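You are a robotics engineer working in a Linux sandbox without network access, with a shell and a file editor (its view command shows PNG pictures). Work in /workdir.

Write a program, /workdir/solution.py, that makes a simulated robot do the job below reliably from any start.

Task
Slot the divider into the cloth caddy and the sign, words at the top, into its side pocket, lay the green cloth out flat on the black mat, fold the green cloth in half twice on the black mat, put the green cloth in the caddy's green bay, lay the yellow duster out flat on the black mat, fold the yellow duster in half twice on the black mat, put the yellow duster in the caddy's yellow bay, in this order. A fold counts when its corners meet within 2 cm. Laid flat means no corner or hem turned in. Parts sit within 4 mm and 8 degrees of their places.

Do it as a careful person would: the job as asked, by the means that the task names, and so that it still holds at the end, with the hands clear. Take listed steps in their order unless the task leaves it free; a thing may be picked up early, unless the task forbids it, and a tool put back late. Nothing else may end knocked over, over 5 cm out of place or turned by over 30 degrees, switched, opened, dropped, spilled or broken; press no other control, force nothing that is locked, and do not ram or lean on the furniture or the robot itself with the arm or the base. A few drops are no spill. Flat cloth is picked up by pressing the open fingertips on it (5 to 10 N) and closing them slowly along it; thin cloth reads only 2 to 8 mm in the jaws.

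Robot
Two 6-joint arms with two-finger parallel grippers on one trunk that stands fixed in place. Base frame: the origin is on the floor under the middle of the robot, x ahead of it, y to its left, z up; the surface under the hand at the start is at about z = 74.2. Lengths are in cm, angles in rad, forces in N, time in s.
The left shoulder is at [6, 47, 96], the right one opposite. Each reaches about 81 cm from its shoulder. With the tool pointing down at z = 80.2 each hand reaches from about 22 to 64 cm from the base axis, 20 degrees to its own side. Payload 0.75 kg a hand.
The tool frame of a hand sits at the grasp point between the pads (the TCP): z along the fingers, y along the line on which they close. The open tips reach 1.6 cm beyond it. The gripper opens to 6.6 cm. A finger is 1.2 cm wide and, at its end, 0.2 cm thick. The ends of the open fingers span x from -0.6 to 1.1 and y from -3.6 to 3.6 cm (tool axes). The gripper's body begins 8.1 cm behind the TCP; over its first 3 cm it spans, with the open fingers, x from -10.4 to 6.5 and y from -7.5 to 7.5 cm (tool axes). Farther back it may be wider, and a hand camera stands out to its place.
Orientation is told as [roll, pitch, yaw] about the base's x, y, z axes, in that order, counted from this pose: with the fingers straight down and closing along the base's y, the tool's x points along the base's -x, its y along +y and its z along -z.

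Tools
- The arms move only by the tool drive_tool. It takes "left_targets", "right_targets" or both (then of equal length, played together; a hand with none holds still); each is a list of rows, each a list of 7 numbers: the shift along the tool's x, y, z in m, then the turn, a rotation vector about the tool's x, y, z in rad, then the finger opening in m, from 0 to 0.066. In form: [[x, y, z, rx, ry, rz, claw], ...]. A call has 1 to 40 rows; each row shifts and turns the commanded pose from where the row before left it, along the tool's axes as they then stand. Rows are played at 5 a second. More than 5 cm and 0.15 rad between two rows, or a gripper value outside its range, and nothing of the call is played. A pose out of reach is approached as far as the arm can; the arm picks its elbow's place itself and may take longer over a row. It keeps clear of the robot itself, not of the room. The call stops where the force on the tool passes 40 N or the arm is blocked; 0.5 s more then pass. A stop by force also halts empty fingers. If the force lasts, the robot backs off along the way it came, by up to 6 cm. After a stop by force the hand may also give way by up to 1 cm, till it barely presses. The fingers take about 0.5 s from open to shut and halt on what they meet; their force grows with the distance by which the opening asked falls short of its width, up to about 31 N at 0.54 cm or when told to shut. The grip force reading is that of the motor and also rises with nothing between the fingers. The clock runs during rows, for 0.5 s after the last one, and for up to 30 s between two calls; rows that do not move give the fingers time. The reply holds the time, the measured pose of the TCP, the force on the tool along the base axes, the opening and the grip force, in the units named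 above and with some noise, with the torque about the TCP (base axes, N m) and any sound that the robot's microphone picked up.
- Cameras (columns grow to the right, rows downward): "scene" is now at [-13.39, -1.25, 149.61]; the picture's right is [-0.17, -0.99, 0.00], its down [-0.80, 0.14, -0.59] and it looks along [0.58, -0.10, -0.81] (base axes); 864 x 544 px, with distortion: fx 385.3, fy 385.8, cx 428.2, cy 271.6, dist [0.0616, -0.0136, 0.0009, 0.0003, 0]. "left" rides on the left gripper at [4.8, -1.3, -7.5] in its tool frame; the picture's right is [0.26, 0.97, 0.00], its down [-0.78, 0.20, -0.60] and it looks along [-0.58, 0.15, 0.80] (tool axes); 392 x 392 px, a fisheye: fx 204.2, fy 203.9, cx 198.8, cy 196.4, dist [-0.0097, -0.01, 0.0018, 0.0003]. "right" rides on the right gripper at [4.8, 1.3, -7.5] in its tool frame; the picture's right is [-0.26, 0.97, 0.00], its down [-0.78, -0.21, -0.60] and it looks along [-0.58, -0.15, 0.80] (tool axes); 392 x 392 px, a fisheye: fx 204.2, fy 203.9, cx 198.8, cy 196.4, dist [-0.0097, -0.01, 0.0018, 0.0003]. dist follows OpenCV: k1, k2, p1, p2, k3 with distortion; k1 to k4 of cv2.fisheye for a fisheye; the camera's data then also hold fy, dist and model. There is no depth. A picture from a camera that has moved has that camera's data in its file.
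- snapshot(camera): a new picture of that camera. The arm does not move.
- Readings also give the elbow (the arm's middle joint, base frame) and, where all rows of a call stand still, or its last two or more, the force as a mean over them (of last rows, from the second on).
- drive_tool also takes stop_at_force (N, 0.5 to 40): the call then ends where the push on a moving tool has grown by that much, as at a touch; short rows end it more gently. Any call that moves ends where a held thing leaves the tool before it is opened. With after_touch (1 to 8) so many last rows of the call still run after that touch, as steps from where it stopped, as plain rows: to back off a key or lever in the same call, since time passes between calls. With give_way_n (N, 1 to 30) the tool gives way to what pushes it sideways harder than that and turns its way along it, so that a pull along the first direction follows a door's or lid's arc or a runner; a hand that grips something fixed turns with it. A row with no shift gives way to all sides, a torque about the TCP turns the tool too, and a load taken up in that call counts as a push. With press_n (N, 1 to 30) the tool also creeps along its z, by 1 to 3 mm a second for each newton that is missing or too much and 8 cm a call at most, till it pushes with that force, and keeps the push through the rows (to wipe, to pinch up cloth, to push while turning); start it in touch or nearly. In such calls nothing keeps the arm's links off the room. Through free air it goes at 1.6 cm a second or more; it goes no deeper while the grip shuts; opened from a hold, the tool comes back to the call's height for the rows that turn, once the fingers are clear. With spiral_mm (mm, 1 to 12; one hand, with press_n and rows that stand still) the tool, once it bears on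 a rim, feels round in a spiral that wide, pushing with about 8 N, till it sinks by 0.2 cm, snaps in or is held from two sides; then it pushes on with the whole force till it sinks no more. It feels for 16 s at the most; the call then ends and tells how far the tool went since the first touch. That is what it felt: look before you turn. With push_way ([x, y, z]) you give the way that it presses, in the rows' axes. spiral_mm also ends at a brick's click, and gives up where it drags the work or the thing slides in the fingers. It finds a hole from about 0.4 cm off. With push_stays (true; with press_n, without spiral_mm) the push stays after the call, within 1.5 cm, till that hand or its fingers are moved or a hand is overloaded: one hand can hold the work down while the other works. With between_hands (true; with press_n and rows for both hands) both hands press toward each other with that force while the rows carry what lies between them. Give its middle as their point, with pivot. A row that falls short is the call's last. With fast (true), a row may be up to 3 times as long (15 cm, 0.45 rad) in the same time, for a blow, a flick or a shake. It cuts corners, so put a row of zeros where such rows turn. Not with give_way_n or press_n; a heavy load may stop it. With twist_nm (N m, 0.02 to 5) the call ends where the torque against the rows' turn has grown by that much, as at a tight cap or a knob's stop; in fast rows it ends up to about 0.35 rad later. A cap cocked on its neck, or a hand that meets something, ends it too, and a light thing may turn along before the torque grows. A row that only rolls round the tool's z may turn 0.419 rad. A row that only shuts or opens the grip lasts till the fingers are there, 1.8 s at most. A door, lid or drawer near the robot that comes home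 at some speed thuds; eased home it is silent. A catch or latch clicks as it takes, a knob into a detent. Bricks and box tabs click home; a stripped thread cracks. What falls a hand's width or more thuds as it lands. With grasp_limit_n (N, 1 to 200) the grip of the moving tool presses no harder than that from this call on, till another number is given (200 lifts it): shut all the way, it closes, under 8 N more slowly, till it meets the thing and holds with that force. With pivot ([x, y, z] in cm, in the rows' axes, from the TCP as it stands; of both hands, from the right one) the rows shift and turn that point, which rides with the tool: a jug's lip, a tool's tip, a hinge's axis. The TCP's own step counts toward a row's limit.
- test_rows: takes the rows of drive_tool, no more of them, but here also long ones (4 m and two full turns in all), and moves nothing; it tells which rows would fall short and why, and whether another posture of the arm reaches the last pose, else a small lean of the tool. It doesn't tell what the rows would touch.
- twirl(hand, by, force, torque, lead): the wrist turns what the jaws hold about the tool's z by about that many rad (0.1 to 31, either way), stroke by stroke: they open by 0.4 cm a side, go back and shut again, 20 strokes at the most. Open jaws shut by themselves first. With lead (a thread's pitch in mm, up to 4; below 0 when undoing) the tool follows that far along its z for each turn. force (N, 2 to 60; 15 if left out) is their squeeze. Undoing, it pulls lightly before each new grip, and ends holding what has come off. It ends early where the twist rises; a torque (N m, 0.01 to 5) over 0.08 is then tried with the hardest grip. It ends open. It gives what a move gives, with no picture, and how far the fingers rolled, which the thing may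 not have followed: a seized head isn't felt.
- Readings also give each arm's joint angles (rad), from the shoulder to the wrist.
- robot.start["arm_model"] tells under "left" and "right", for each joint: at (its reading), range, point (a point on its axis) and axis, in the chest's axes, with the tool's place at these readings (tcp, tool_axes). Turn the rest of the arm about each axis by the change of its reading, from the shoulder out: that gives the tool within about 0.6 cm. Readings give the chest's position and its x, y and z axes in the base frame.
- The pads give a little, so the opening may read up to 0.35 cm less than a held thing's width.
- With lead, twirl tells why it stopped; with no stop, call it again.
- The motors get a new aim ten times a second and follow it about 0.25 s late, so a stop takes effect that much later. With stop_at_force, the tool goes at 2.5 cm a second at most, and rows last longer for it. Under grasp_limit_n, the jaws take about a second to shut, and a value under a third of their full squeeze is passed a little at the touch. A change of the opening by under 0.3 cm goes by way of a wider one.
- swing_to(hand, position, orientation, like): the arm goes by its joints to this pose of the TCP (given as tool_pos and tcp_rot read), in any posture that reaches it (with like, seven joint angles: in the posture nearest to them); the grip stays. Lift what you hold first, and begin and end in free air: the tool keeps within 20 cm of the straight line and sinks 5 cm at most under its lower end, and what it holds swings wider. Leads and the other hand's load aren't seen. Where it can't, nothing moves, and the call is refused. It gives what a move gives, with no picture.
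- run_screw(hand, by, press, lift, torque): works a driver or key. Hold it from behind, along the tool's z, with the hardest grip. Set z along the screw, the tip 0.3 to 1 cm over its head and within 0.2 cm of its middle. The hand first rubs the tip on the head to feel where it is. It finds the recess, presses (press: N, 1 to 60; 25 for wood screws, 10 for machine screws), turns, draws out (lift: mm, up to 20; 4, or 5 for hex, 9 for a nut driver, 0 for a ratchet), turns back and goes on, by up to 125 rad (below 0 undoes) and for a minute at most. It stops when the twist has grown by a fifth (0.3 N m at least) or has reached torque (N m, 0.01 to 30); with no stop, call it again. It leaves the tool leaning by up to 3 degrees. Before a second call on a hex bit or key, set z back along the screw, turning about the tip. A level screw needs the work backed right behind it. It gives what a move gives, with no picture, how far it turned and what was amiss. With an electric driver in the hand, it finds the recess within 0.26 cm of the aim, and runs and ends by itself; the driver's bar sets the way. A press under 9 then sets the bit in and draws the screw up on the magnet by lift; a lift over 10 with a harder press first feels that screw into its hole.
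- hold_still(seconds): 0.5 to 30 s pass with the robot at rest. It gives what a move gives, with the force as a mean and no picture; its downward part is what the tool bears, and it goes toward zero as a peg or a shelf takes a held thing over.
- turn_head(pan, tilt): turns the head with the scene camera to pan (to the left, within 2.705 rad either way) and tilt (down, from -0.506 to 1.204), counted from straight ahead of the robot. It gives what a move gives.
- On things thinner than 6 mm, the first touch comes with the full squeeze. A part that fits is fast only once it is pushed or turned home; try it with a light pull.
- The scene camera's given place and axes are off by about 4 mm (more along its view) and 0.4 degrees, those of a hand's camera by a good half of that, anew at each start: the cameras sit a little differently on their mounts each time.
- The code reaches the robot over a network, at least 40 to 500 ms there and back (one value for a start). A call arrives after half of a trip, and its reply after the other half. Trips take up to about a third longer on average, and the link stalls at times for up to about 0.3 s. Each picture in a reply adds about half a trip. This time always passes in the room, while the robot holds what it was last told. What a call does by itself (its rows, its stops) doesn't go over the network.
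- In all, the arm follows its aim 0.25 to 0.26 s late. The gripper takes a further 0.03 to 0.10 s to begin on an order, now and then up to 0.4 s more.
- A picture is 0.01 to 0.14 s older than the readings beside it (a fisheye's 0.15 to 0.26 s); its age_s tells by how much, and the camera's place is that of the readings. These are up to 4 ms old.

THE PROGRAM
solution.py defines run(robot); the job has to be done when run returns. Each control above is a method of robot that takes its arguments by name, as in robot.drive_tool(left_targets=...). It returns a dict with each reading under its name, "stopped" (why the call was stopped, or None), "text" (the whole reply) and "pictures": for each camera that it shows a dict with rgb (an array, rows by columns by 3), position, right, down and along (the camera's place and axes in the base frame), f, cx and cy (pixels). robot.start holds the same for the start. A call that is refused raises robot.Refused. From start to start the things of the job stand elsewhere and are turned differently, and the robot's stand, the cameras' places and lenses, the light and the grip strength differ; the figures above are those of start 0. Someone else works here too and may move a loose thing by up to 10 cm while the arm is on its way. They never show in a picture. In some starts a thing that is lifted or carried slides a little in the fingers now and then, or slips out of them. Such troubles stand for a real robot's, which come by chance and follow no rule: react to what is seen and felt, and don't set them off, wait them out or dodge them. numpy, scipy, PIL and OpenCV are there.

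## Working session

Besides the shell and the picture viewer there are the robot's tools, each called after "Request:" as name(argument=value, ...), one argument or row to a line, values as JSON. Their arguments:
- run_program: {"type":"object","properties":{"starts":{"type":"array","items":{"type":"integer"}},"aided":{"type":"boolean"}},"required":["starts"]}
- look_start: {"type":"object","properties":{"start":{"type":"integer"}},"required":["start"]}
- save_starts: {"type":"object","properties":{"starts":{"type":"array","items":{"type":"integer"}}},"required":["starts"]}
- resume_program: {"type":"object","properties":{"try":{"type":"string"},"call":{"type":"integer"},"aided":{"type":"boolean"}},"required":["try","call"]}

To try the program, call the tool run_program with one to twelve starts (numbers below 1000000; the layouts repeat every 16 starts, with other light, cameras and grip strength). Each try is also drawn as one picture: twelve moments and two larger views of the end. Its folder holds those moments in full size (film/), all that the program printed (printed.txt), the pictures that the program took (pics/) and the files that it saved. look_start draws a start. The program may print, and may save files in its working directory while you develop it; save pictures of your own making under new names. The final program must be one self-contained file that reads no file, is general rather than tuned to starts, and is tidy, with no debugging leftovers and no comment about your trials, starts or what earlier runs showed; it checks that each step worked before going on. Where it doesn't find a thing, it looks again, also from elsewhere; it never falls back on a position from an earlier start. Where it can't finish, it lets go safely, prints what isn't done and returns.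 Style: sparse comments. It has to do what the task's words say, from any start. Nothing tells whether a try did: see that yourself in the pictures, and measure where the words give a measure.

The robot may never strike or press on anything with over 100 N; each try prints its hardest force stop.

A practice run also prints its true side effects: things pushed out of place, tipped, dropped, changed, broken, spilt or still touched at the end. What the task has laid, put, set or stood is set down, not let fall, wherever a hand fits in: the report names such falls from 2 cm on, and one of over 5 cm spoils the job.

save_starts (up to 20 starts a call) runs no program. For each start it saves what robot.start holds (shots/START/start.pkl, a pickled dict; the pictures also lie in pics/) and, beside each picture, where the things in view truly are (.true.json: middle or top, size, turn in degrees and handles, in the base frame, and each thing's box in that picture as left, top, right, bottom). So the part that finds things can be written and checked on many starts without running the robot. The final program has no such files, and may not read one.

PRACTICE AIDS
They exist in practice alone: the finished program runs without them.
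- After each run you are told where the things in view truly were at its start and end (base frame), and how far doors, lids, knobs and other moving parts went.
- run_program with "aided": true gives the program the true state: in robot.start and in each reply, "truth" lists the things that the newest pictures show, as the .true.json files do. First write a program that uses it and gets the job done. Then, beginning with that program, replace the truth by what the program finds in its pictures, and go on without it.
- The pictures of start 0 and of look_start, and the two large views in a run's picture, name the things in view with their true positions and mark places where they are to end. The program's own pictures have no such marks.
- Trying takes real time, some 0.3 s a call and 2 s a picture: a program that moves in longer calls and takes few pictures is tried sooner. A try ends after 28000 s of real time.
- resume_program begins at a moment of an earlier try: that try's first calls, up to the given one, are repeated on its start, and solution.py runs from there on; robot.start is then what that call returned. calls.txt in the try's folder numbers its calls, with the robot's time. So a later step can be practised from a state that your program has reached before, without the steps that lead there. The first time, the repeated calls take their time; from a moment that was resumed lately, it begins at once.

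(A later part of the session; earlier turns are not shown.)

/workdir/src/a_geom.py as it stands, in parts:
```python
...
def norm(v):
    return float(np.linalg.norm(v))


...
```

View /workdir/v/a.png

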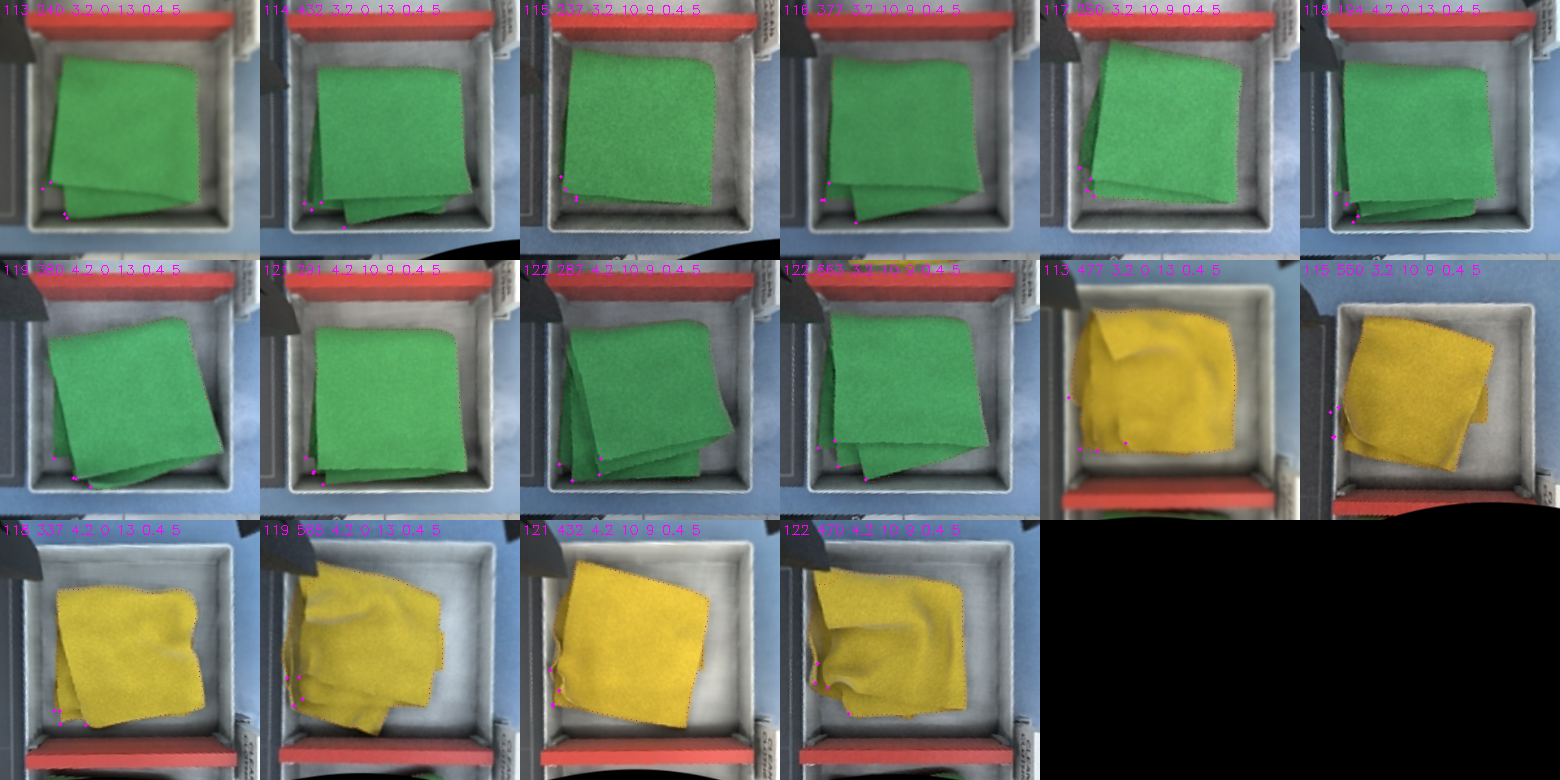

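```bash
cd /workdir && cat > dev/x18.py <<'E'
import json,glob,sys,numpy as np
np.set_printoptions(precision=1,suppress=True,linewidth=220,floatmode='fixed',sign=' ')
for col in sys.argv[2]:
  for run in sys.argv[1].split(','):
    for d in sorted(glob.glob(f'runs/{run}_start*')):
        try: R=[json.loads(l) for l in open(d+'/rec.jsonl')]
        except: continue
        for i,r in enumerate(R):
            if r['tag']!='touch2' or r['colour']!=col: continue
            S={}
            for q in R[i:]:
                if q['tag'] in S or (q['tag'] in('nip1','touch2') and S): break
                if q['c'] is not None: S[q['tag']]=q
            if not all(k in S for k in ('f2','nip2','hang2','laid2')): continue
            c=np.array(S['touch2']['c']); left=np.argsort(-c[:,1])[:2]; right=np.argsort(-c[:,1])[2:]
            L=left[np.argsort(c[left,2])]; Rr=right[np.argsort(c[right,2])]
            g=lambda t:np.array(S[t]['c'])
            def off(t,ul,ur,v):
                c=g(t); a,b=c[L[1]]-c[L[0]],c[Rr[1]]-c[Rr[0]]
                return np.array([(a@ul+b@ur)/2,(a@v+b@v)/2])
            x,y,z=np.eye(3)
            f=g('f2')[:,:2]; sp=max(np.linalg.norm(a-b) for a in f for b in f)
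            print(col,d[5:8],d[14:],r['n'],'touch',off('touch2',-y,y,-x),'nip',off('nip2',-y,y,-x),'hang',off('hang2',z,z,y),'laid',off('laid2',x,x,y),'free',off('f2',x,x,y),'w',S['nip2']['w'],S['hang2']['w'],'sp %.1f'%sp,{k:v for k,v in r['X'].items() if k in('inset','force','farforce')})
E
python dev/x18.py 086,089 gy
```

```text
g 086 86 185 touch [ 0.1  0.3] nip [ 0.4  0.3] hang [ 1.8  1.2] laid [ 1.5  1.5] free [ 1.5  1.5] w [1.02, 1.03] [0.73, 0.81] sp 2.4 {'inset': 2.0, 'farforce': 24, 'force': 19}
g 086 86 318 touch [ 0.1  0.3] nip [ 0.2  0.4] hang [ 1.6  1.5] laid [ 1.4  1.9] free [ 1.4  1.8] w [0.8, 1.07] [0.62, 0.96] sp 3.8 {'inset': 1.2, 'farforce': 15, 'force': 19}
g 086 86 467 touch [ 0.0  0.3] nip [ 0.6  0.5] hang [ 2.2  0.9] laid [ 1.9  1.1] free [ 1.8  1.2] w [1.38, 0.89] [0.76, 0.78] sp 3.0 {'inset': 2.0, 'farforce': 15, 'force': 24}
g 086 88 195 touch [ 0.1  0.2] nip [ 0.6  0.6] hang [ 2.1  1.1] laid [ 1.9  1.7] free [ 1.8  1.6] w [0.55, 0.84] [0.49, 0.73] sp 4.0 {'inset': 1.2, 'farforce': 15, 'force': 24}
g 086 88 336 touch [ 0.1  0.2] nip [ 0.2  0.2] hang [ 1.8  1.1] laid [ 1.5  1.2] free [ 1.5  1.2] w [0.78, 0.88] [0.64, 0.79] sp 2.3 {'inset': 2.0, 'farforce': 15, 'force': 19}
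g 086 88 579 touch [ 0.0  0.4] nip [ 0.3  0.4] hang [ 1.4  1.0] laid [ 1.1  1.2] free [ 1.1  1.1] w [0.76, 0.91] [0.57, 0.8] sp 2.2 {'inset': 1.2, 'farforce': 24, 'force': 24}
g 086 90 533 touch [ 0.8  0.7] nip [ 0.8  0.5] hang [ 1.5  0.9] laid [ 0.8  0.4] free [ 0.7  0.4] w [0.84, 1.2] [0.78, 0.84] sp 1.8 {'inset': 2.0, 'farforce': 15, 'force': 24}
g 086 94 186 touch [ 0.0  0.1] nip [ 0.4  0.3] hang [ 2.2  1.6] laid [ 1.9  1.9] free [ 2.0  1.8] w [0.73, 1.0] [0.63, 0.96] sp 3.9 {'inset': 2.0, 'farforce': 24, 'force': 24}
g 086 94 340 touch [ 0.1 -0.2] nip [ 0.4  0.2] hang [ 1.9  1.1] laid [ 1.7  1.5] free [ 1.7  1.5] w [0.32, 0.89] [0.29, 0.82] sp 3.4 {'inset': 1.2, 'farforce': 15, 'force': 24}
g 086 94 479 touch [ 0.3  0.8] nip [ 0.4  0.8] hang [ 1.7  1.6] laid [ 1.4  1.8] free [ 1.3  1.8] w [0.81, 1.27] [0.68, 0.92] sp 2.9 {'inset': 2.0, 'farforce': 15, 'force': 19}
g 086 96 166 touch [ 0.1  0.3] nip [ 0.3  0.3] hang [ 1.8  1.6] laid [ 1.7  1.4] free [ 1.7  1.5] w [0.75, 0.85] [0.61, 0.71] sp 4.3 {'inset': 1.2, 'farforce': 15, 'force': 19}
g 086 96 320 touch [ 0.0 -1.0] nip [-0.2 -1.0] hang [ 1.2 -0.4] laid [ 1.0 -0.2] free [ 1.2 -0.1] w [0.65, 0.95] [0.61, 0.82] sp 3.0 {'inset': 2.0, 'farforce': 15, 'force': 24}
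g 086 96 474 touch [ 0.2  0.1] nip [ 0.5  0.3] hang [ 1.0  0.7] laid [ 0.9  1.1] free [ 1.0  1.1] w [0.85, 0.85] [0.68, 0.78] sp 2.8 {'inset': 1.2, 'farforce': 24, 'force': 19}
g 089 113 168 touch [ 0.2  0.4] nip [ 0.4  0.5] hang [ 1.6  1.6] laid [ 1.7  1.6] free [ 1.6  1.7] w [0.79, 0.96] [0.69, 0.89] sp 4.5 {}
g 089 113 592 touch [ 0.2  0.4] nip [ 0.3  0.4] hang [ 1.1  1.2] laid [ 1.2  1.3] free [ 1.3  1.3] w [0.92, 1.02] [0.82, 0.76] sp 2.9 {}
g 089 114 262 touch [-0.1 -0.2] nip [ 0.0 -0.2] hang [ 1.1  0.0] laid [ 1.1  0.4] free [ 1.1  0.4] w [0.87, 0.84] [0.73, 0.76] sp 2.7 {}
g 089 114 396 touch [ 0.2  0.3] nip [ 0.3  0.4] hang [ 1.8  1.4] laid [ 1.5  1.8] free [ 1.5  1.9] w [0.87, 0.98] [0.64, 0.84] sp 3.6 {}
g 089 115 202 touch [ 0.1  0.3] nip [ 0.2  0.3] hang [ 1.5  1.3] laid [ 1.5  1.7] free [ 1.5  1.7] w [0.85, 0.92] [0.71, 0.85] sp 2.7 {}
g 089 116 178 touch [ 0.3  0.4] nip [ 0.4  0.3] hang [ 1.7  1.1] laid [ 1.5  1.5] free [ 1.5  1.6] w [0.87, 0.87] [0.69, 0.78] sp 3.2 {}
g 089 116 322 touch [ 0.2  0.4] nip [ 0.5  0.5] hang [ 1.7  1.3] laid [ 1.9  1.8] free [ 1.9  2.0] w [0.85, 0.87] [0.67, 0.76] sp 4.0 {}
g 089 117 174 touch [ 0.1  0.4] nip [ 0.3  0.5] hang [ 1.2  0.9] laid [ 0.9  0.8] free [ 1.0  0.8] w [1.22, 0.79] [0.86, 0.72] sp 2.7 {}
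g 089 118 160 touch [ 0.0  0.4] nip [ 0.2  0.4] hang [ 1.4  1.2] laid [ 1.6  1.6] free [ 1.4  1.6] w [1.01, 1.01] [0.68, 0.84] sp 2.9 {}
g 089 118 443 touch [-0.0 -0.5] nip [ 0.1 -0.5] hang [ 1.4  0.7] laid [ 1.6  1.1] free [ 1.4  1.1] w [1.01, 1.03] [0.77, 0.81] sp 5.0 {}
g 089 119 300 touch [ 0.2  0.1] nip [ 0.3  0.2] hang [ 1.7  1.6] laid [ 1.8  2.0] free [ 1.7  2.1] w [0.84, 0.8] [0.68, 0.72] sp 4.3 {}
g 089 120 443 touch [ 0.2  0.3] nip [ 0.3  0.4] hang [ 2.3  2.2] laid [ 1.6  2.1] free [ 1.5  2.0] w [0.84, 0.99] [0.74, 0.85] sp 3.6 {}
g 089 121 258 touch [ 0.2  0.7] nip [ 0.2  0.5] hang [ 1.4  0.4] laid [ 0.9  0.9] free [ 1.2  0.9] w [0.84, 0.87] [0.74, 0.78] sp 2.6 {}
g 089 121 528 touch [ 0.1  0.4] nip [ 0.1  0.3] hang [ 1.6  0.8] laid [ 1.3  1.4] free [ 1.3  1.4] w [0.87, 0.87] [0.74, 0.74] sp 3.1 {}
g 089 122 209 touch [ 0.0  0.1] nip [ 0.4  0.4] hang [ 1.9  1.0] laid [ 2.0  1.5] free [ 1.8  1.6] w [0.95, 1.06] [0.76, 0.78] sp 3.8 {}
g 089 122 587 touch [ 0.1  0.2] nip [ 0.3  0.2] hang [ 1.7  1.9] laid [ 1.6  1.7] free [ 1.7  1.6] w [0.92, 0.87] [0.76, 0.78] sp 2.9 {}
y 086 87 179 touch [ 0.3 -0.1] nip [ 0.4  0.0] hang [ 0.2 -0.0] laid [ 0.1 -0.2] free [ 0.1 -0.2] w [0.94, 0.73] [0.59, 0.38] sp 0.7 {'inset': 2.0, 'farforce': 24, 'force': 19}
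y 086 87 338 touch [-0.6 -0.7] nip [-0.3 -0.8] hang [-0.1  0.0] laid [-0.0  0.3] free [-0.1  0.3] w [0.53, 0.32] [0.45, 0.28] sp 5.2 {'inset': 1.2, 'farforce': 15, 'force': 19}
y 086 89 179 touch [ 0.3 -0.6] nip [ 0.2 -0.8] hang [ 0.8 -0.5] laid [ 0.9 -0.3] free [ 0.8 -0.2] w [0.34, 0.33] [0.34, 0.3] sp 1.5 {'inset': 1.2, 'farforce': 15, 'force': 24}
y 086 89 386 touch [ 0.2 -0.1] nip [ 0.2 -0.0] hang [ 1.0  0.6] laid [ 1.1  0.3] free [ 1.1  0.3] w [0.68, 0.83] [0.45, 0.45] sp 3.1 {'inset': 2.0, 'farforce': 15, 'force': 19}
y 086 89 603 touch [ 0.0  1.9] nip [ 0.5  2.3] hang [ 2.4  4.4] laid [ 2.1  5.3] free [ 2.1  5.4] w [0.35, 0.97] [0.13, 0.34] sp 7.4 {'inset': 1.2, 'farforce': 24, 'force': 24}
y 086 91 173 touch [ 0.1  1.3] nip [ 0.8  1.5] hang [ 1.0  2.2] laid [ 0.9  2.7] free [ 0.9  2.5] w [0.78, 0.46] [0.42, 0.36] sp 7.3 {'inset': 2.0, 'farforce': 15, 'force': 24}
y 086 91 295 touch [-0.3 -1.7] nip [-1.1 -1.9] hang [-0.8 -1.1] laid [-1.2 -2.1] free [-1.1 -1.9] w [0.34, 0.38] [0.25, 0.36] sp 4.8 {'inset': 2.0, 'farforce': 15, 'force': 24}
y 086 91 551 touch [ 1.1  0.5] nip [ 1.1  0.4] hang [ 1.0  0.1] laid [ 1.2  0.1] free [ 1.2  0.2] w [0.32, 0.87] [0.29, 0.78] sp 2.3 {'inset': 1.2, 'farforce': 24, 'force': 19}
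y 086 97 191 touch [ 0.4 -0.3] nip [ 0.7 -0.2] hang [ 1.3  0.7] laid [ 1.2  0.4] free [ 1.2  0.4] w [0.71, 0.31] [0.37, 0.28] sp 1.9 {'inset': 1.2, 'farforce': 15, 'force': 19}
y 086 97 380 touch [ 0.5 -0.5] nip [ 0.8 -0.4] hang [ 1.5  0.2] laid [ 1.3  0.5] free [ 1.3  0.3] w [0.31, 0.9] [0.31, 0.74] sp 2.6 {'inset': 2.0, 'farforce': 15, 'force': 24}
y 086 97 535 touch [-0.2  0.0] nip [ 0.0 -0.1] hang [ 0.4 -0.4] laid [ 0.2 -0.4] free [ 0.2 -0.2] w [0.31, 0.43] [0.22, 0.37] sp 1.1 {'inset': 1.2, 'farforce': 24, 'force': 19}
y 086 99 481 touch [ 0.0 -0.1] nip [ 0.2 -0.0] hang [ 1.0  0.3] laid [ 0.8  0.2] free [ 0.8  0.2] w [0.7, 0.94] [0.38, 0.77] sp 3.4 {'inset': 2.0, 'farforce': 15, 'force': 19}
y 089 113 405 touch [-0.2  1.6] nip [ 0.0  1.7] hang [-0.5  1.5] laid [-0.7  1.3] free [-0.7  1.3] w [0.76, 0.63] [0.33, 0.53] sp 2.5 {}
y 089 115 515 touch [ 0.0 -0.4] nip [ 0.6 -0.2] hang [ 2.0  2.1] laid [ 1.8  1.9] free [ 1.8  1.9] w [0.34, 0.41] [0.31, 0.34] sp 3.1 {}
y 089 117 405 touch [ 0.2 -0.3] nip [ 0.8 -0.1] hang [ 1.7  1.3] laid [ 1.5  1.0] free [ 1.5  1.0] w [0.32, 0.32] [0.32, 0.29] sp 3.6 {}
y 089 117 612 touch [ 0.1  0.7] nip [ 0.5  0.6] hang [ 0.9  1.1] laid [ 0.6  0.8] free [ 0.6  0.8] w [0.4, 1.04] [0.36, 0.76] sp 2.7 {}
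y 089 118 303 touch [-0.9 -0.3] nip [-0.8 -0.1] hang [-0.9 -0.1] laid [-0.5  0.2] free [-0.5  0.1] w [0.81, 0.81] [0.33, 0.64] sp 3.0 {}
y 089 119 487 touch [-0.0 -0.1] nip [ 1.2  0.6] hang [ 2.3  0.7] laid [ 2.1  1.4] free [ 2.2  1.4] w [0.36, 0.84] [0.32, 0.8] sp 4.2 {}
y 089 121 398 touch [ 0.7  0.2] nip [ 1.3  0.4] hang [ 1.7  1.0] laid [ 1.4  1.1] free [ 1.3  1.1] w [0.43, 0.4] [0.4, 0.37] sp 2.9 {}
y 089 122 395 touch [ 0.0  1.0] nip [ 0.5  1.2] hang [ 0.9  1.8] laid [ 0.8  2.3] free [ 0.8  2.1] w [0.25, 0.34] [0.25, 0.31] sp 4.4 {}
```

```bash
cd /workdir && mkdir -p dev/old/src_0910 && cp src/*.py dev/old/src_0910/ && cp dev/dbg.py dev/old/src_0910/dbg.py && wc -l src/*.py dev/dbg.py && cat b.sh && cat src/a_geom.py src/c_arm.py
```

```text
   106 src/a_geom.py
   130 src/b_edges.py
   316 src/c_arm.py
   248 src/d_world.py
   417 src/e_plates.py
    93 src/f_outline.py
   323 src/g_hands.py
   228 src/h_spread.py
   233 src/i_fold.py
   153 dev/dbg.py
  2247 total
#!/bin/bash
cd /workdir; cat src/[a-y]_*.py dev/dbg.py dev/$1.py > solution.py; python -m py_compile solution.py && python dev/lint.py solution.py && echo BUILT $(date)
import re
from itertools import islice, product

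import cv2
import numpy as np
from scipy import ndimage as ndi
from scipy.optimize import least_squares
from scipy.spatial.transform import Rotation

UP = np.array([0.0, 0.0, 1.0])
POINT_DOWN = np.diag([-1.0, 1.0, -1.0])


def unit(v):
    v = np.asarray(v, float)
    return v / np.maximum(np.linalg.norm(v, axis=-1, keepdims=True), 1e-9)


def norm(v):
    return float(np.linalg.norm(v))


def turn(vector):
    return cv2.Rodrigues(np.asarray(vector, float))[0]


def turn_of(matrix):
    return Rotation.from_matrix(matrix).as_rotvec()


def wrap(angle, period=2 * np.pi):
    return (angle + period / 2) % period - period / 2


def at(xy, z):
    xy = np.asarray(xy, float)[..., :2]
    return np.concatenate([xy, np.broadcast_to(z, xy.shape[:-1])[..., None]], -1)


def heading(angle):
    return np.array([np.cos(angle), np.sin(angle)])


def angle_of(v):
    return float(np.arctan2(v[1], v[0]))


def left_of(v):
    return np.array([-v[1], v[0]])


class View:
    """A picture with its camera model."""

    def __init__(self, picture):
        self.rgb = np.asarray(picture["rgb"])
        self.pos = np.array(picture["position"], float)
        u, _, vt = np.linalg.svd(np.array([picture[k] for k in ("right", "down", "along")], float).T)
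        self.axes = u @ vt
        self.focal = np.array([picture["f"], picture.get("fy", picture["f"])], float)
        self.centre = np.array([picture["cx"], picture["cy"]], float)
        self.dist = np.array(picture["dist"], float)
        self.fisheye = picture["model"] == "fisheye"

    def project(self, points, pos=None, axes=None):
        p = (np.asarray(points, float) - (self.pos if pos is None else pos)) @ (self.axes if axes is None else axes)
        k = self.dist
        if self.fisheye:
            r = np.maximum(np.hypot(p[..., 0], p[..., 1]), 1e-9)
            t = np.arctan2(r, p[..., 2])
            s = np.minimum(t * t, 3.0)
            xy = p[..., :2] * (t * (1 + s * (k[0] + s * (k[1] + s * (k[2] + s * k[3])))) / r)[..., None]
        else:
            x, y = np.moveaxis(p[..., :2] / np.maximum(p[..., 2:], 1e-3), -1, 0)
            s = np.minimum(x * x + y * y, 3.0)
            g = 1 + s * (k[0] + s * (k[1] + s * k[4]))
            xy = np.stack([x * g + 2 * k[2] * x * y + k[3] * (s + 2 * x * x),
                           y * g + k[2] * (s + 2 * y * y) + 2 * k[3] * x * y], -1)
        return xy * self.focal + self.centre

    def rays(self, pixels):
        pixels = np.asarray(pixels, float)
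        xy = (pixels.reshape(-1, 2) - self.centre) / self.focal
        k = self.dist
        if self.fisheye:
            r = np.maximum(np.linalg.norm(xy, axis=1), 1e-9)
            t = r
            for _ in range(5):
                s = t * t
                t = r / (1 + s * (k[0] + s * (k[1] + s * (k[2] + s * k[3]))))
            d = np.c_[xy * (np.sin(t) / r)[:, None], np.cos(t)]
        else:
            d = unit(at(cv2.undistortPoints(xy[:, None], np.eye(3), k)[:, 0], 1.0))
        return (d @ self.axes.T).reshape(pixels.shape[:-1] + (3,))

    def on_plane(self, pixels, z):
        d = self.rays(pixels)
        return self.pos + d * ((z - self.pos[2]) / np.minimum(d[..., 2], -0.02))[..., None]


def sample(image, pixels, outside=0.0):
    pixels = np.asarray(pixels, np.float32)
    grid = pixels if pixels.ndim == 3 else pixels.reshape(-1, 1, 2)
    out = cv2.remap(image, np.ascontiguousarray(grid), None, cv2.INTER_LINEAR,
                    borderMode=cv2.BORDER_CONSTANT, borderValue=(outside,) * 3)
    return out.reshape(pixels.shape[:-1] + image.shape[2:])


SURFACE = 74.2
TIP = 1.6
OPEN = 6.6
ROW_TIME = 0.2
TRIM_LIMIT = np.array([3.0] * 3 + [0.15] * 3)


class Pose:
    """A rigid frame; for a hand also the finger opening and how hard it is to press down."""

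    def __init__(self, pos, axes=np.eye(3), grip=None, push=0.0):
        self.pos, self.axes, self.grip, self.push = np.array(pos, float), np.array(axes, float), grip, push

    def __matmul__(self, other):
        if isinstance(other, Pose):
            return Pose(self.pos + self.axes @ other.pos, self.axes @ other.axes)
        return np.asarray(other, float) @ self.axes.T + self.pos

    def inverse(self):
        return Pose(-self.pos @ self.axes, self.axes.T)

    def shifted(self, by, grip=None):
        return Pose(self.pos + by, self.axes, self.grip if grip is None else grip)

    def raised(self, by, grip=None):
        return self.shifted(UP * by, grip)

    def opened(self, grip):
        return Pose(self.pos, self.axes, grip)

    def twisted(self, twist):
        return Pose(self.pos + twist[:3], turn(twist[3:]) @ self.axes, self.grip)

    def twist_to(self, other):
        return np.r_[other.pos - self.pos, turn_of(other.axes @ self.axes.T)]

    @property
    def yaw(self):
        return angle_of(self.axes[:, 0])

    @property
    def facing(self):
        """Heading of a hand."""
        return angle_of(-left_of(self.axes[:, 1]))

    @property
    def tip(self):
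        return self.pos + TIP * self.axes[:, 2]


def level(xy, z, yaw):
    return Pose(at(xy, z), turn(UP * yaw))


def hand_axes(yaw, lean=0.0, cant=0.0):
    """Fingers down and closing across the heading yaw; they lean towards that heading and cant to its left."""
    return turn(UP * yaw) @ turn([cant, 0, 0]) @ turn([0, -lean, 0]) @ POINT_DOWN


def tips_at(tip, axes, grip=None):
    return Pose(tip - TIP * axes[:, 2], axes, grip)


class Arm:
    """One arm: its reach, its command, and how its true pose differs from the read one."""

    SPREAD = np.r_[[0.04] * 6, [0.5, 0.5, 0.15], [0.2] * 3, [0.004] * 3]
    LOOSENESS = np.diag([0.08] * 3 + [0.003] * 3) ** 2
    FRICTION = np.array([4.0, 10.0, 5.5, 1.0, 1.0, 5.0]) / 1000
    STIFFNESS = np.array([2.4, 2.4, 2.7, 1.1, 1.1, 1.1]) * 1e4

    def __init__(self, name, start):
        self.name = name
        model = start["arm_model"][name]
        points = np.array(model["point"]) + start["chest position"]
        self.shoulder = points[1]
        self.side = np.sign(self.shoulder[1])
        self.upper, self.fore = norm(points[3] - points[1]), norm(points[5] - points[3])
        self.hand = norm(np.array(model["tcp"]) + start["chest position"] - points[5])
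        self.information, self.evidence = np.diag(self.SPREAD ** -2), np.zeros(len(self.SPREAD))
        self.offsets = self.evidence.copy()
        self.update(start)
        self.aim = self.sent = self.read.opened(min(self.width, OPEN))
        self.trim, self.lead = np.zeros(6), np.zeros(6)

    def update(self, reply):
        axes = Rotation.from_euler("xyz", reply[self.name + "_tcp_rot"]).as_matrix() @ POINT_DOWN
        self.read = Pose(reply[self.name + "_tool_pos"], axes)
        self.width = reply[self.name + "_grip_width"]
        self.force = np.array(reply.get(self.name + "_mean force", reply[self.name + "_force"]))

    def links(self, pose):
        wrist = pose.pos - self.hand * pose.axes[:, 2]
        span = wrist - self.shoulder
        out, far = unit(at(span, 0.0)), norm(span)
        rise = np.arcsin(span[2] / far) + np.arccos(
            np.clip((self.upper ** 2 + far ** 2 - self.fore ** 2) / (2 * self.upper * far), -1, 1))
        return out, rise, self.shoulder + self.upper * (np.cos(rise) * out + np.sin(rise) * UP), wrist

    def roll(self, pose):
        """Angle of the last joint."""
        _, _, elbow, wrist = self.links(pose)
        hinge = unit(np.cross(wrist - elbow, pose.axes[:, 2]))
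        return float(np.arctan2(hinge @ pose.axes[:, 0], hinge @ pose.axes[:, 1]))

    def slack(self, pose):
        """How far, in cm, the pose lies inside the arm's comfortable range."""
        out, rise, elbow, wrist = self.links(pose)
        fore, z = unit(wrist - elbow), pose.axes[:, 2]
        bend, hinge = np.arccos(np.clip(fore @ z, -1, 1)), unit(np.cross(fore, z))
        span = norm(wrist - self.shoulder)
        return float(min(self.upper + self.fore - 0.6 - span, span - 16, 12 * (rise - 0.19), 12 * (bend - 0.25),
                         12 * (2.1 - bend), 8 * (2.8 - abs(self.roll(pose))), 8 * (hinge @ np.cross(UP, out) - 0.2)))

    def error_basis(self, pose):
        """Twists of the tool (first nine) and its camera (all) per unit of each unknown offset."""
        out, _, elbow, wrist = self.links(pose)
        across, fore, z = np.cross(UP, out), unit(wrist - elbow), pose.axes[:, 2]
        joints = ((UP, self.shoulder), (across, self.shoulder), (across, elbow), (fore, wrist),
                  (unit(np.cross(fore, z)), wrist), (z, wrist))
        lens = pose @ [4.8, -1.3 * self.side, -7.5]
        turns = [np.r_[np.cross(a, pose.pos - p), a] for a, p in joints + tuple((a, lens) for a in pose.axes.T)]
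        shifts = [np.r_[a, 0, 0, 0] for a in (*np.eye(3), *pose.axes.T)]
        return np.array(turns[:6] + shifts + turns[6:]).T

    def error(self, read):
        return self.error_basis(read)[:, :9] @ self.offsets[:9]

    def learn(self, twist, covariance):
        basis, weight = self.error_basis(self.read), np.linalg.inv(covariance + self.LOOSENESS)
        self.information = self.information + basis.T @ weight @ basis
        self.evidence = self.evidence + basis.T @ weight @ twist
        self.offsets = np.linalg.solve(self.information, self.evidence)

    def to_read(self, pose):
        guess = pose.twisted(-self.error(pose))
        return pose.twisted(-self.error(guess))

    @property
    def pose(self):
        return self.read.twisted(self.error(self.read))

    @property
    def goal(self):
        return self.aim.twisted(self.error(self.aim))

    def reaches(self, *poses, slack=0.0):
        error = self.error(poses[0]) if self.slack(poses[0]) > -6 else np.zeros(6)
        return all(self.slack(p.twisted(-error)) >= slack for p in poses)

    def reaching(self, tip, yaw, lean=0.0, cant=0.0, grip=None, slack=0.5):
        """Pose with the fingertips at tip, leaning and canted as little more than asked as the reach allows."""
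        low = tip[2] < SURFACE + 5
        options = [(abs(l - lean) + 1.6 * abs(c - cant) + (l - lean) ** 2, l, c)
                   for l in lean + np.arange(-0.5, 1.3, 0.05) for c in cant + np.arange(-0.7, 0.75, 0.1)
                   if np.hypot(l, c) < (0.7 if low else 1.35)]
        error, best = self.error(tips_at(tip, hand_axes(yaw, lean, cant))), (-np.inf, None)
        for _, l, c in sorted(options):
            pose = tips_at(tip, hand_axes(yaw, l, c), grip)
            room = self.slack(pose.twisted(-error))
            if room >= slack:
                return pose
            best = max(best, (room, pose), key=lambda b: b[0])
        return best[1]

    def bearing(self, point):
        return angle_of(np.asarray(point)[:2] - self.shoulder[:2])

    def between(self, a, b, share):
        """Pose on the way from a to b, turning the way that the last joint allows."""
        turning = wrap(angle_of(b.axes[:, 1]) - angle_of(a.axes[:, 1]))
        if abs(turning) > 1.0 and min(-a.axes[2, 2], -b.axes[2, 2]) > 0.4:
            expected = self.roll(a) - self.roll(b) + wrap(self.bearing(b.pos) - self.bearing(a.pos))
            turning = expected + wrap(turning - expected)
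        rest = turn_of(turn(-UP * turning) @ b.axes @ a.axes.T)
        return Pose(a.pos + share * (b.pos - a.pos), turn(UP * turning * share) @ turn(rest * share) @ a.axes,
                    a.grip + share * (b.grip - a.grip)), abs(turning) + norm(rest)

    def overcome(self, twist, pose):
        """Leads each joint's command by its friction, the way that it is to move."""
        jacobian = self.error_basis(pose)[:, :6]
        if pose.push:
            # the joints are wound up so that the fingertips press straight down and do not skid
            self.lead = np.zeros(6)
            return jacobian @ (jacobian[2] * -pose.push / self.STIFFNESS)
        step = np.linalg.solve(jacobian, twist)
        self.lead = np.clip(self.lead + 5 * np.sign(step) * np.maximum(np.abs(step) - 3e-4, 0), -self.FRICTION, self.FRICTION)
        return jacobian @ self.lead

    def row_to(self, pose):
        command = pose.twisted(self.trim + self.overcome(self.aim.twist_to(pose), pose))
        shift, spin = (command.pos - self.sent.pos) @ self.sent.axes, turn_of(self.sent.axes.T @ command.axes)
        shift, spin = shift * min(1.0, 4.95 / max(norm(shift), 1e-9)), spin * min(1.0, 0.148 / max(norm(spin), 1e-9))
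        self.aim, self.sent = pose, self.sent @ Pose(shift, turn(spin))
        return [float(v) for v in (*(shift / 100), *spin, np.clip(pose.grip, 0, OPEN) / 100)]

    def resume(self, sent):
        self.sent, self.aim = sent, self.read.opened(self.aim.grip)

    def body(self, grip):
        """Points on the outside of the hand, in the tool's frame."""
        fingers = [[x, side * (grip / 2 + y), z] for side in (-1, 1) for z, wide, thick in
                   ((TIP, 0.6, 0.2), (0, 0.8, 1.0), (-1.5, 1.0, 1.8), (-3, 1.3, 3.2), (-4.5, 1.8, 4.2), (-6.5, 2.0, 4.2))
                   for x in (-wide, wide) for y in (0, thick)]
        rail = [[x, y, z] for x in (-3.5, 3.5) for y in np.linspace(-7.5, 7.5, 7) for z in (-8.1, -11.5)]
        camera = [[x, y - 1.3 * self.side, z] for x in (3.5, 6.5) for y in (-1.4, 1.4) for z in (-6.4, -9)]
        bracket = [[x, y, z] for x in (-7, -10.6) for y in (-3, 0, 3) for z in (-8.1, -11, -14)]
        wrist = [[x, y, z] for x in (-3, 3) for y in (-3.5, 3.5) for z in (-15, -19, -23)]
        return np.array(fingers + rail + camera + bracket + wrist)


class Rig:
    """Moves both arms in true coordinates."""

    def __init__(self, robot):
        self.robot = robot
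        self.left, self.right = Arm("left", robot.start), Arm("right", robot.start)
        self.arms = (self.left, self.right)
        self.reply = robot.start

    def other(self, arm):
        return self.right if arm is self.left else self.left

    def note(self, reply):
        self.reply = reply
        for arm in self.arms:
            arm.update(reply)

    def play(self, paths, **options):
        """Plays lists of read poses as rows; gives the reason if it was stopped."""
        first, count, skip = 0, max(len(p) for p in paths.values()), 0
        while first < count:
            rows, trails = {}, {}
            for arm, path in paths.items():
                rows[arm.name + "_targets"], trails[arm] = [], [(arm.sent, arm.aim)]
                for pose in path[first:first + 40]:
                    rows[arm.name + "_targets"].append(arm.row_to(pose))
                    trails[arm].append((arm.sent, arm.aim))
            self.note(self.robot.drive_tool(**rows, **options))
            stopped, played = self.reply["stopped"], min(count - first, 40)
            short = re.findall(r"(\w+) hand out of reach.*?row (\d+)", self.reply["text"])
            ends = re.findall(r"row (\d+)", stopped or "")[:1] or [number for _, number in short]
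            row = min([played] + [max(int(number), 1) for number in ends])
            for arm, trail in trails.items():
                arm.sent, arm.aim = trail[row]
                if stopped and "row's line" in stopped:
                    way = unit(arm.sent.pos - trail[row - 1][0].pos)
                    arm.resume(arm.sent.shifted(way * ((arm.read.pos - arm.sent.pos) @ way)))
                elif stopped or arm.name in dict(short):
                    arm.resume(arm.read)
                elif "press_n" in options:
                    way = arm.sent.axes @ options["push_way"]
                    arm.resume(arm.sent.shifted(way * ((arm.read.pos - arm.sent.pos) @ way + 0.4)))
            if stopped:
                return stopped
            # a row that falls short ends the call; the rest of the way is taken up a little farther on
            skip += row < played
            first = min(first + row + skip, count - 1) if row < played else first + row
        return None

    def press(self, paths, force, **options):
        """Plays the paths while the hands press down."""
        way = unit(sum(-UP @ arm.sent.axes for arm in paths))
        return self.play(paths, press_n=force, push_way=[float(v) for v in way], **options)

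    def move(self, paths, speed=20.0, grip_speed=12.0, rest=0, **options):
        """Moves hands together through equally many true poses; speed (cm/s) may be given per leg."""
        paths = {arm: [p] if isinstance(p, Pose) else list(p) for arm, p in paths.items()}
        legs = max(len(p) for p in paths.values())
        steps = {arm: [arm.aim] for arm in paths}
        for leg, pace in enumerate(np.broadcast_to(speed, legs)):
            ends, count = {}, 1
            for arm, path in paths.items():
                a, b = steps[arm][-1], arm.to_read(path[min(leg, len(path) - 1)])
                ends[arm] = a, b.opened(a.grip if b.grip is None else b.grip)
                count = max(count, norm(b.pos - a.pos) / (pace * ROW_TIME), arm.between(*ends[arm], 0)[1] / 0.13,
                            abs(ends[arm][1].grip - a.grip) / (grip_speed * ROW_TIME))
            count = int(np.ceil(count))
            for arm, (a, b) in ends.items():
                steps[arm] += [arm.between(a, b, k / count)[0] for k in range(1, count + 1)]
        return self.play({arm: s[1:] + [s[-1]] * rest for arm, s in steps.items()}, **options)

    def settle(self, *arms, within=0.2, angle=0.025, rounds=3, weights=(1, 1, 1)):
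        """Trims the command in free air until the hands rest where they are aimed."""
        for _ in range(rounds):
            paths = {}
            for arm in arms:
                miss = arm.read.twist_to(arm.aim)
                if norm(miss[:3] * weights) > within or norm(miss[3:]) > angle:
                    miss *= min(0.8, 1.5 / max(norm(miss[:3]), 1e-6), 0.1 / max(norm(miss[3:]), 1e-6))
                    arm.trim = np.clip(arm.trim + miss, -TRIM_LIMIT, TRIM_LIMIT)
                    arm.overcome(miss, arm.aim)
                    paths[arm] = [arm.aim] * 2
            if not paths or self.play(paths):
                break

    def grip(self, openings, speed=12.0, rest=1, **options):
        count = max(int(np.ceil(abs(o - arm.aim.grip) / (speed * ROW_TIME))) for arm, o in openings.items())
        return self.play({arm: [arm.aim.opened(g) for g in np.r_[np.linspace(arm.aim.grip, o, count + 1)[1:], [o] * rest]]
                          for arm, o in openings.items()}, **options)

    def parked(self, arm):
        return Pose(at(arm.shoulder + [21, -3 * arm.side, 0], SURFACE + 28), hand_axes(0.0), OPEN)

    def park(self, *arms):
        paths = {}
        for arm in arms or self.arms:
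            here, home = arm.goal, self.parked(arm)
            if norm(here.pos - home.pos) > 3:
                inward = unit(at(arm.shoulder - here.pos, 0.0))
                rise = max(SURFACE + 16 - here.pos[2], 0.0)
                paths[arm] = [here.raised(rise / 2), here.shifted(UP * rise + inward * rise / 3), home]
        if paths:
            self.move(paths, 22)
```

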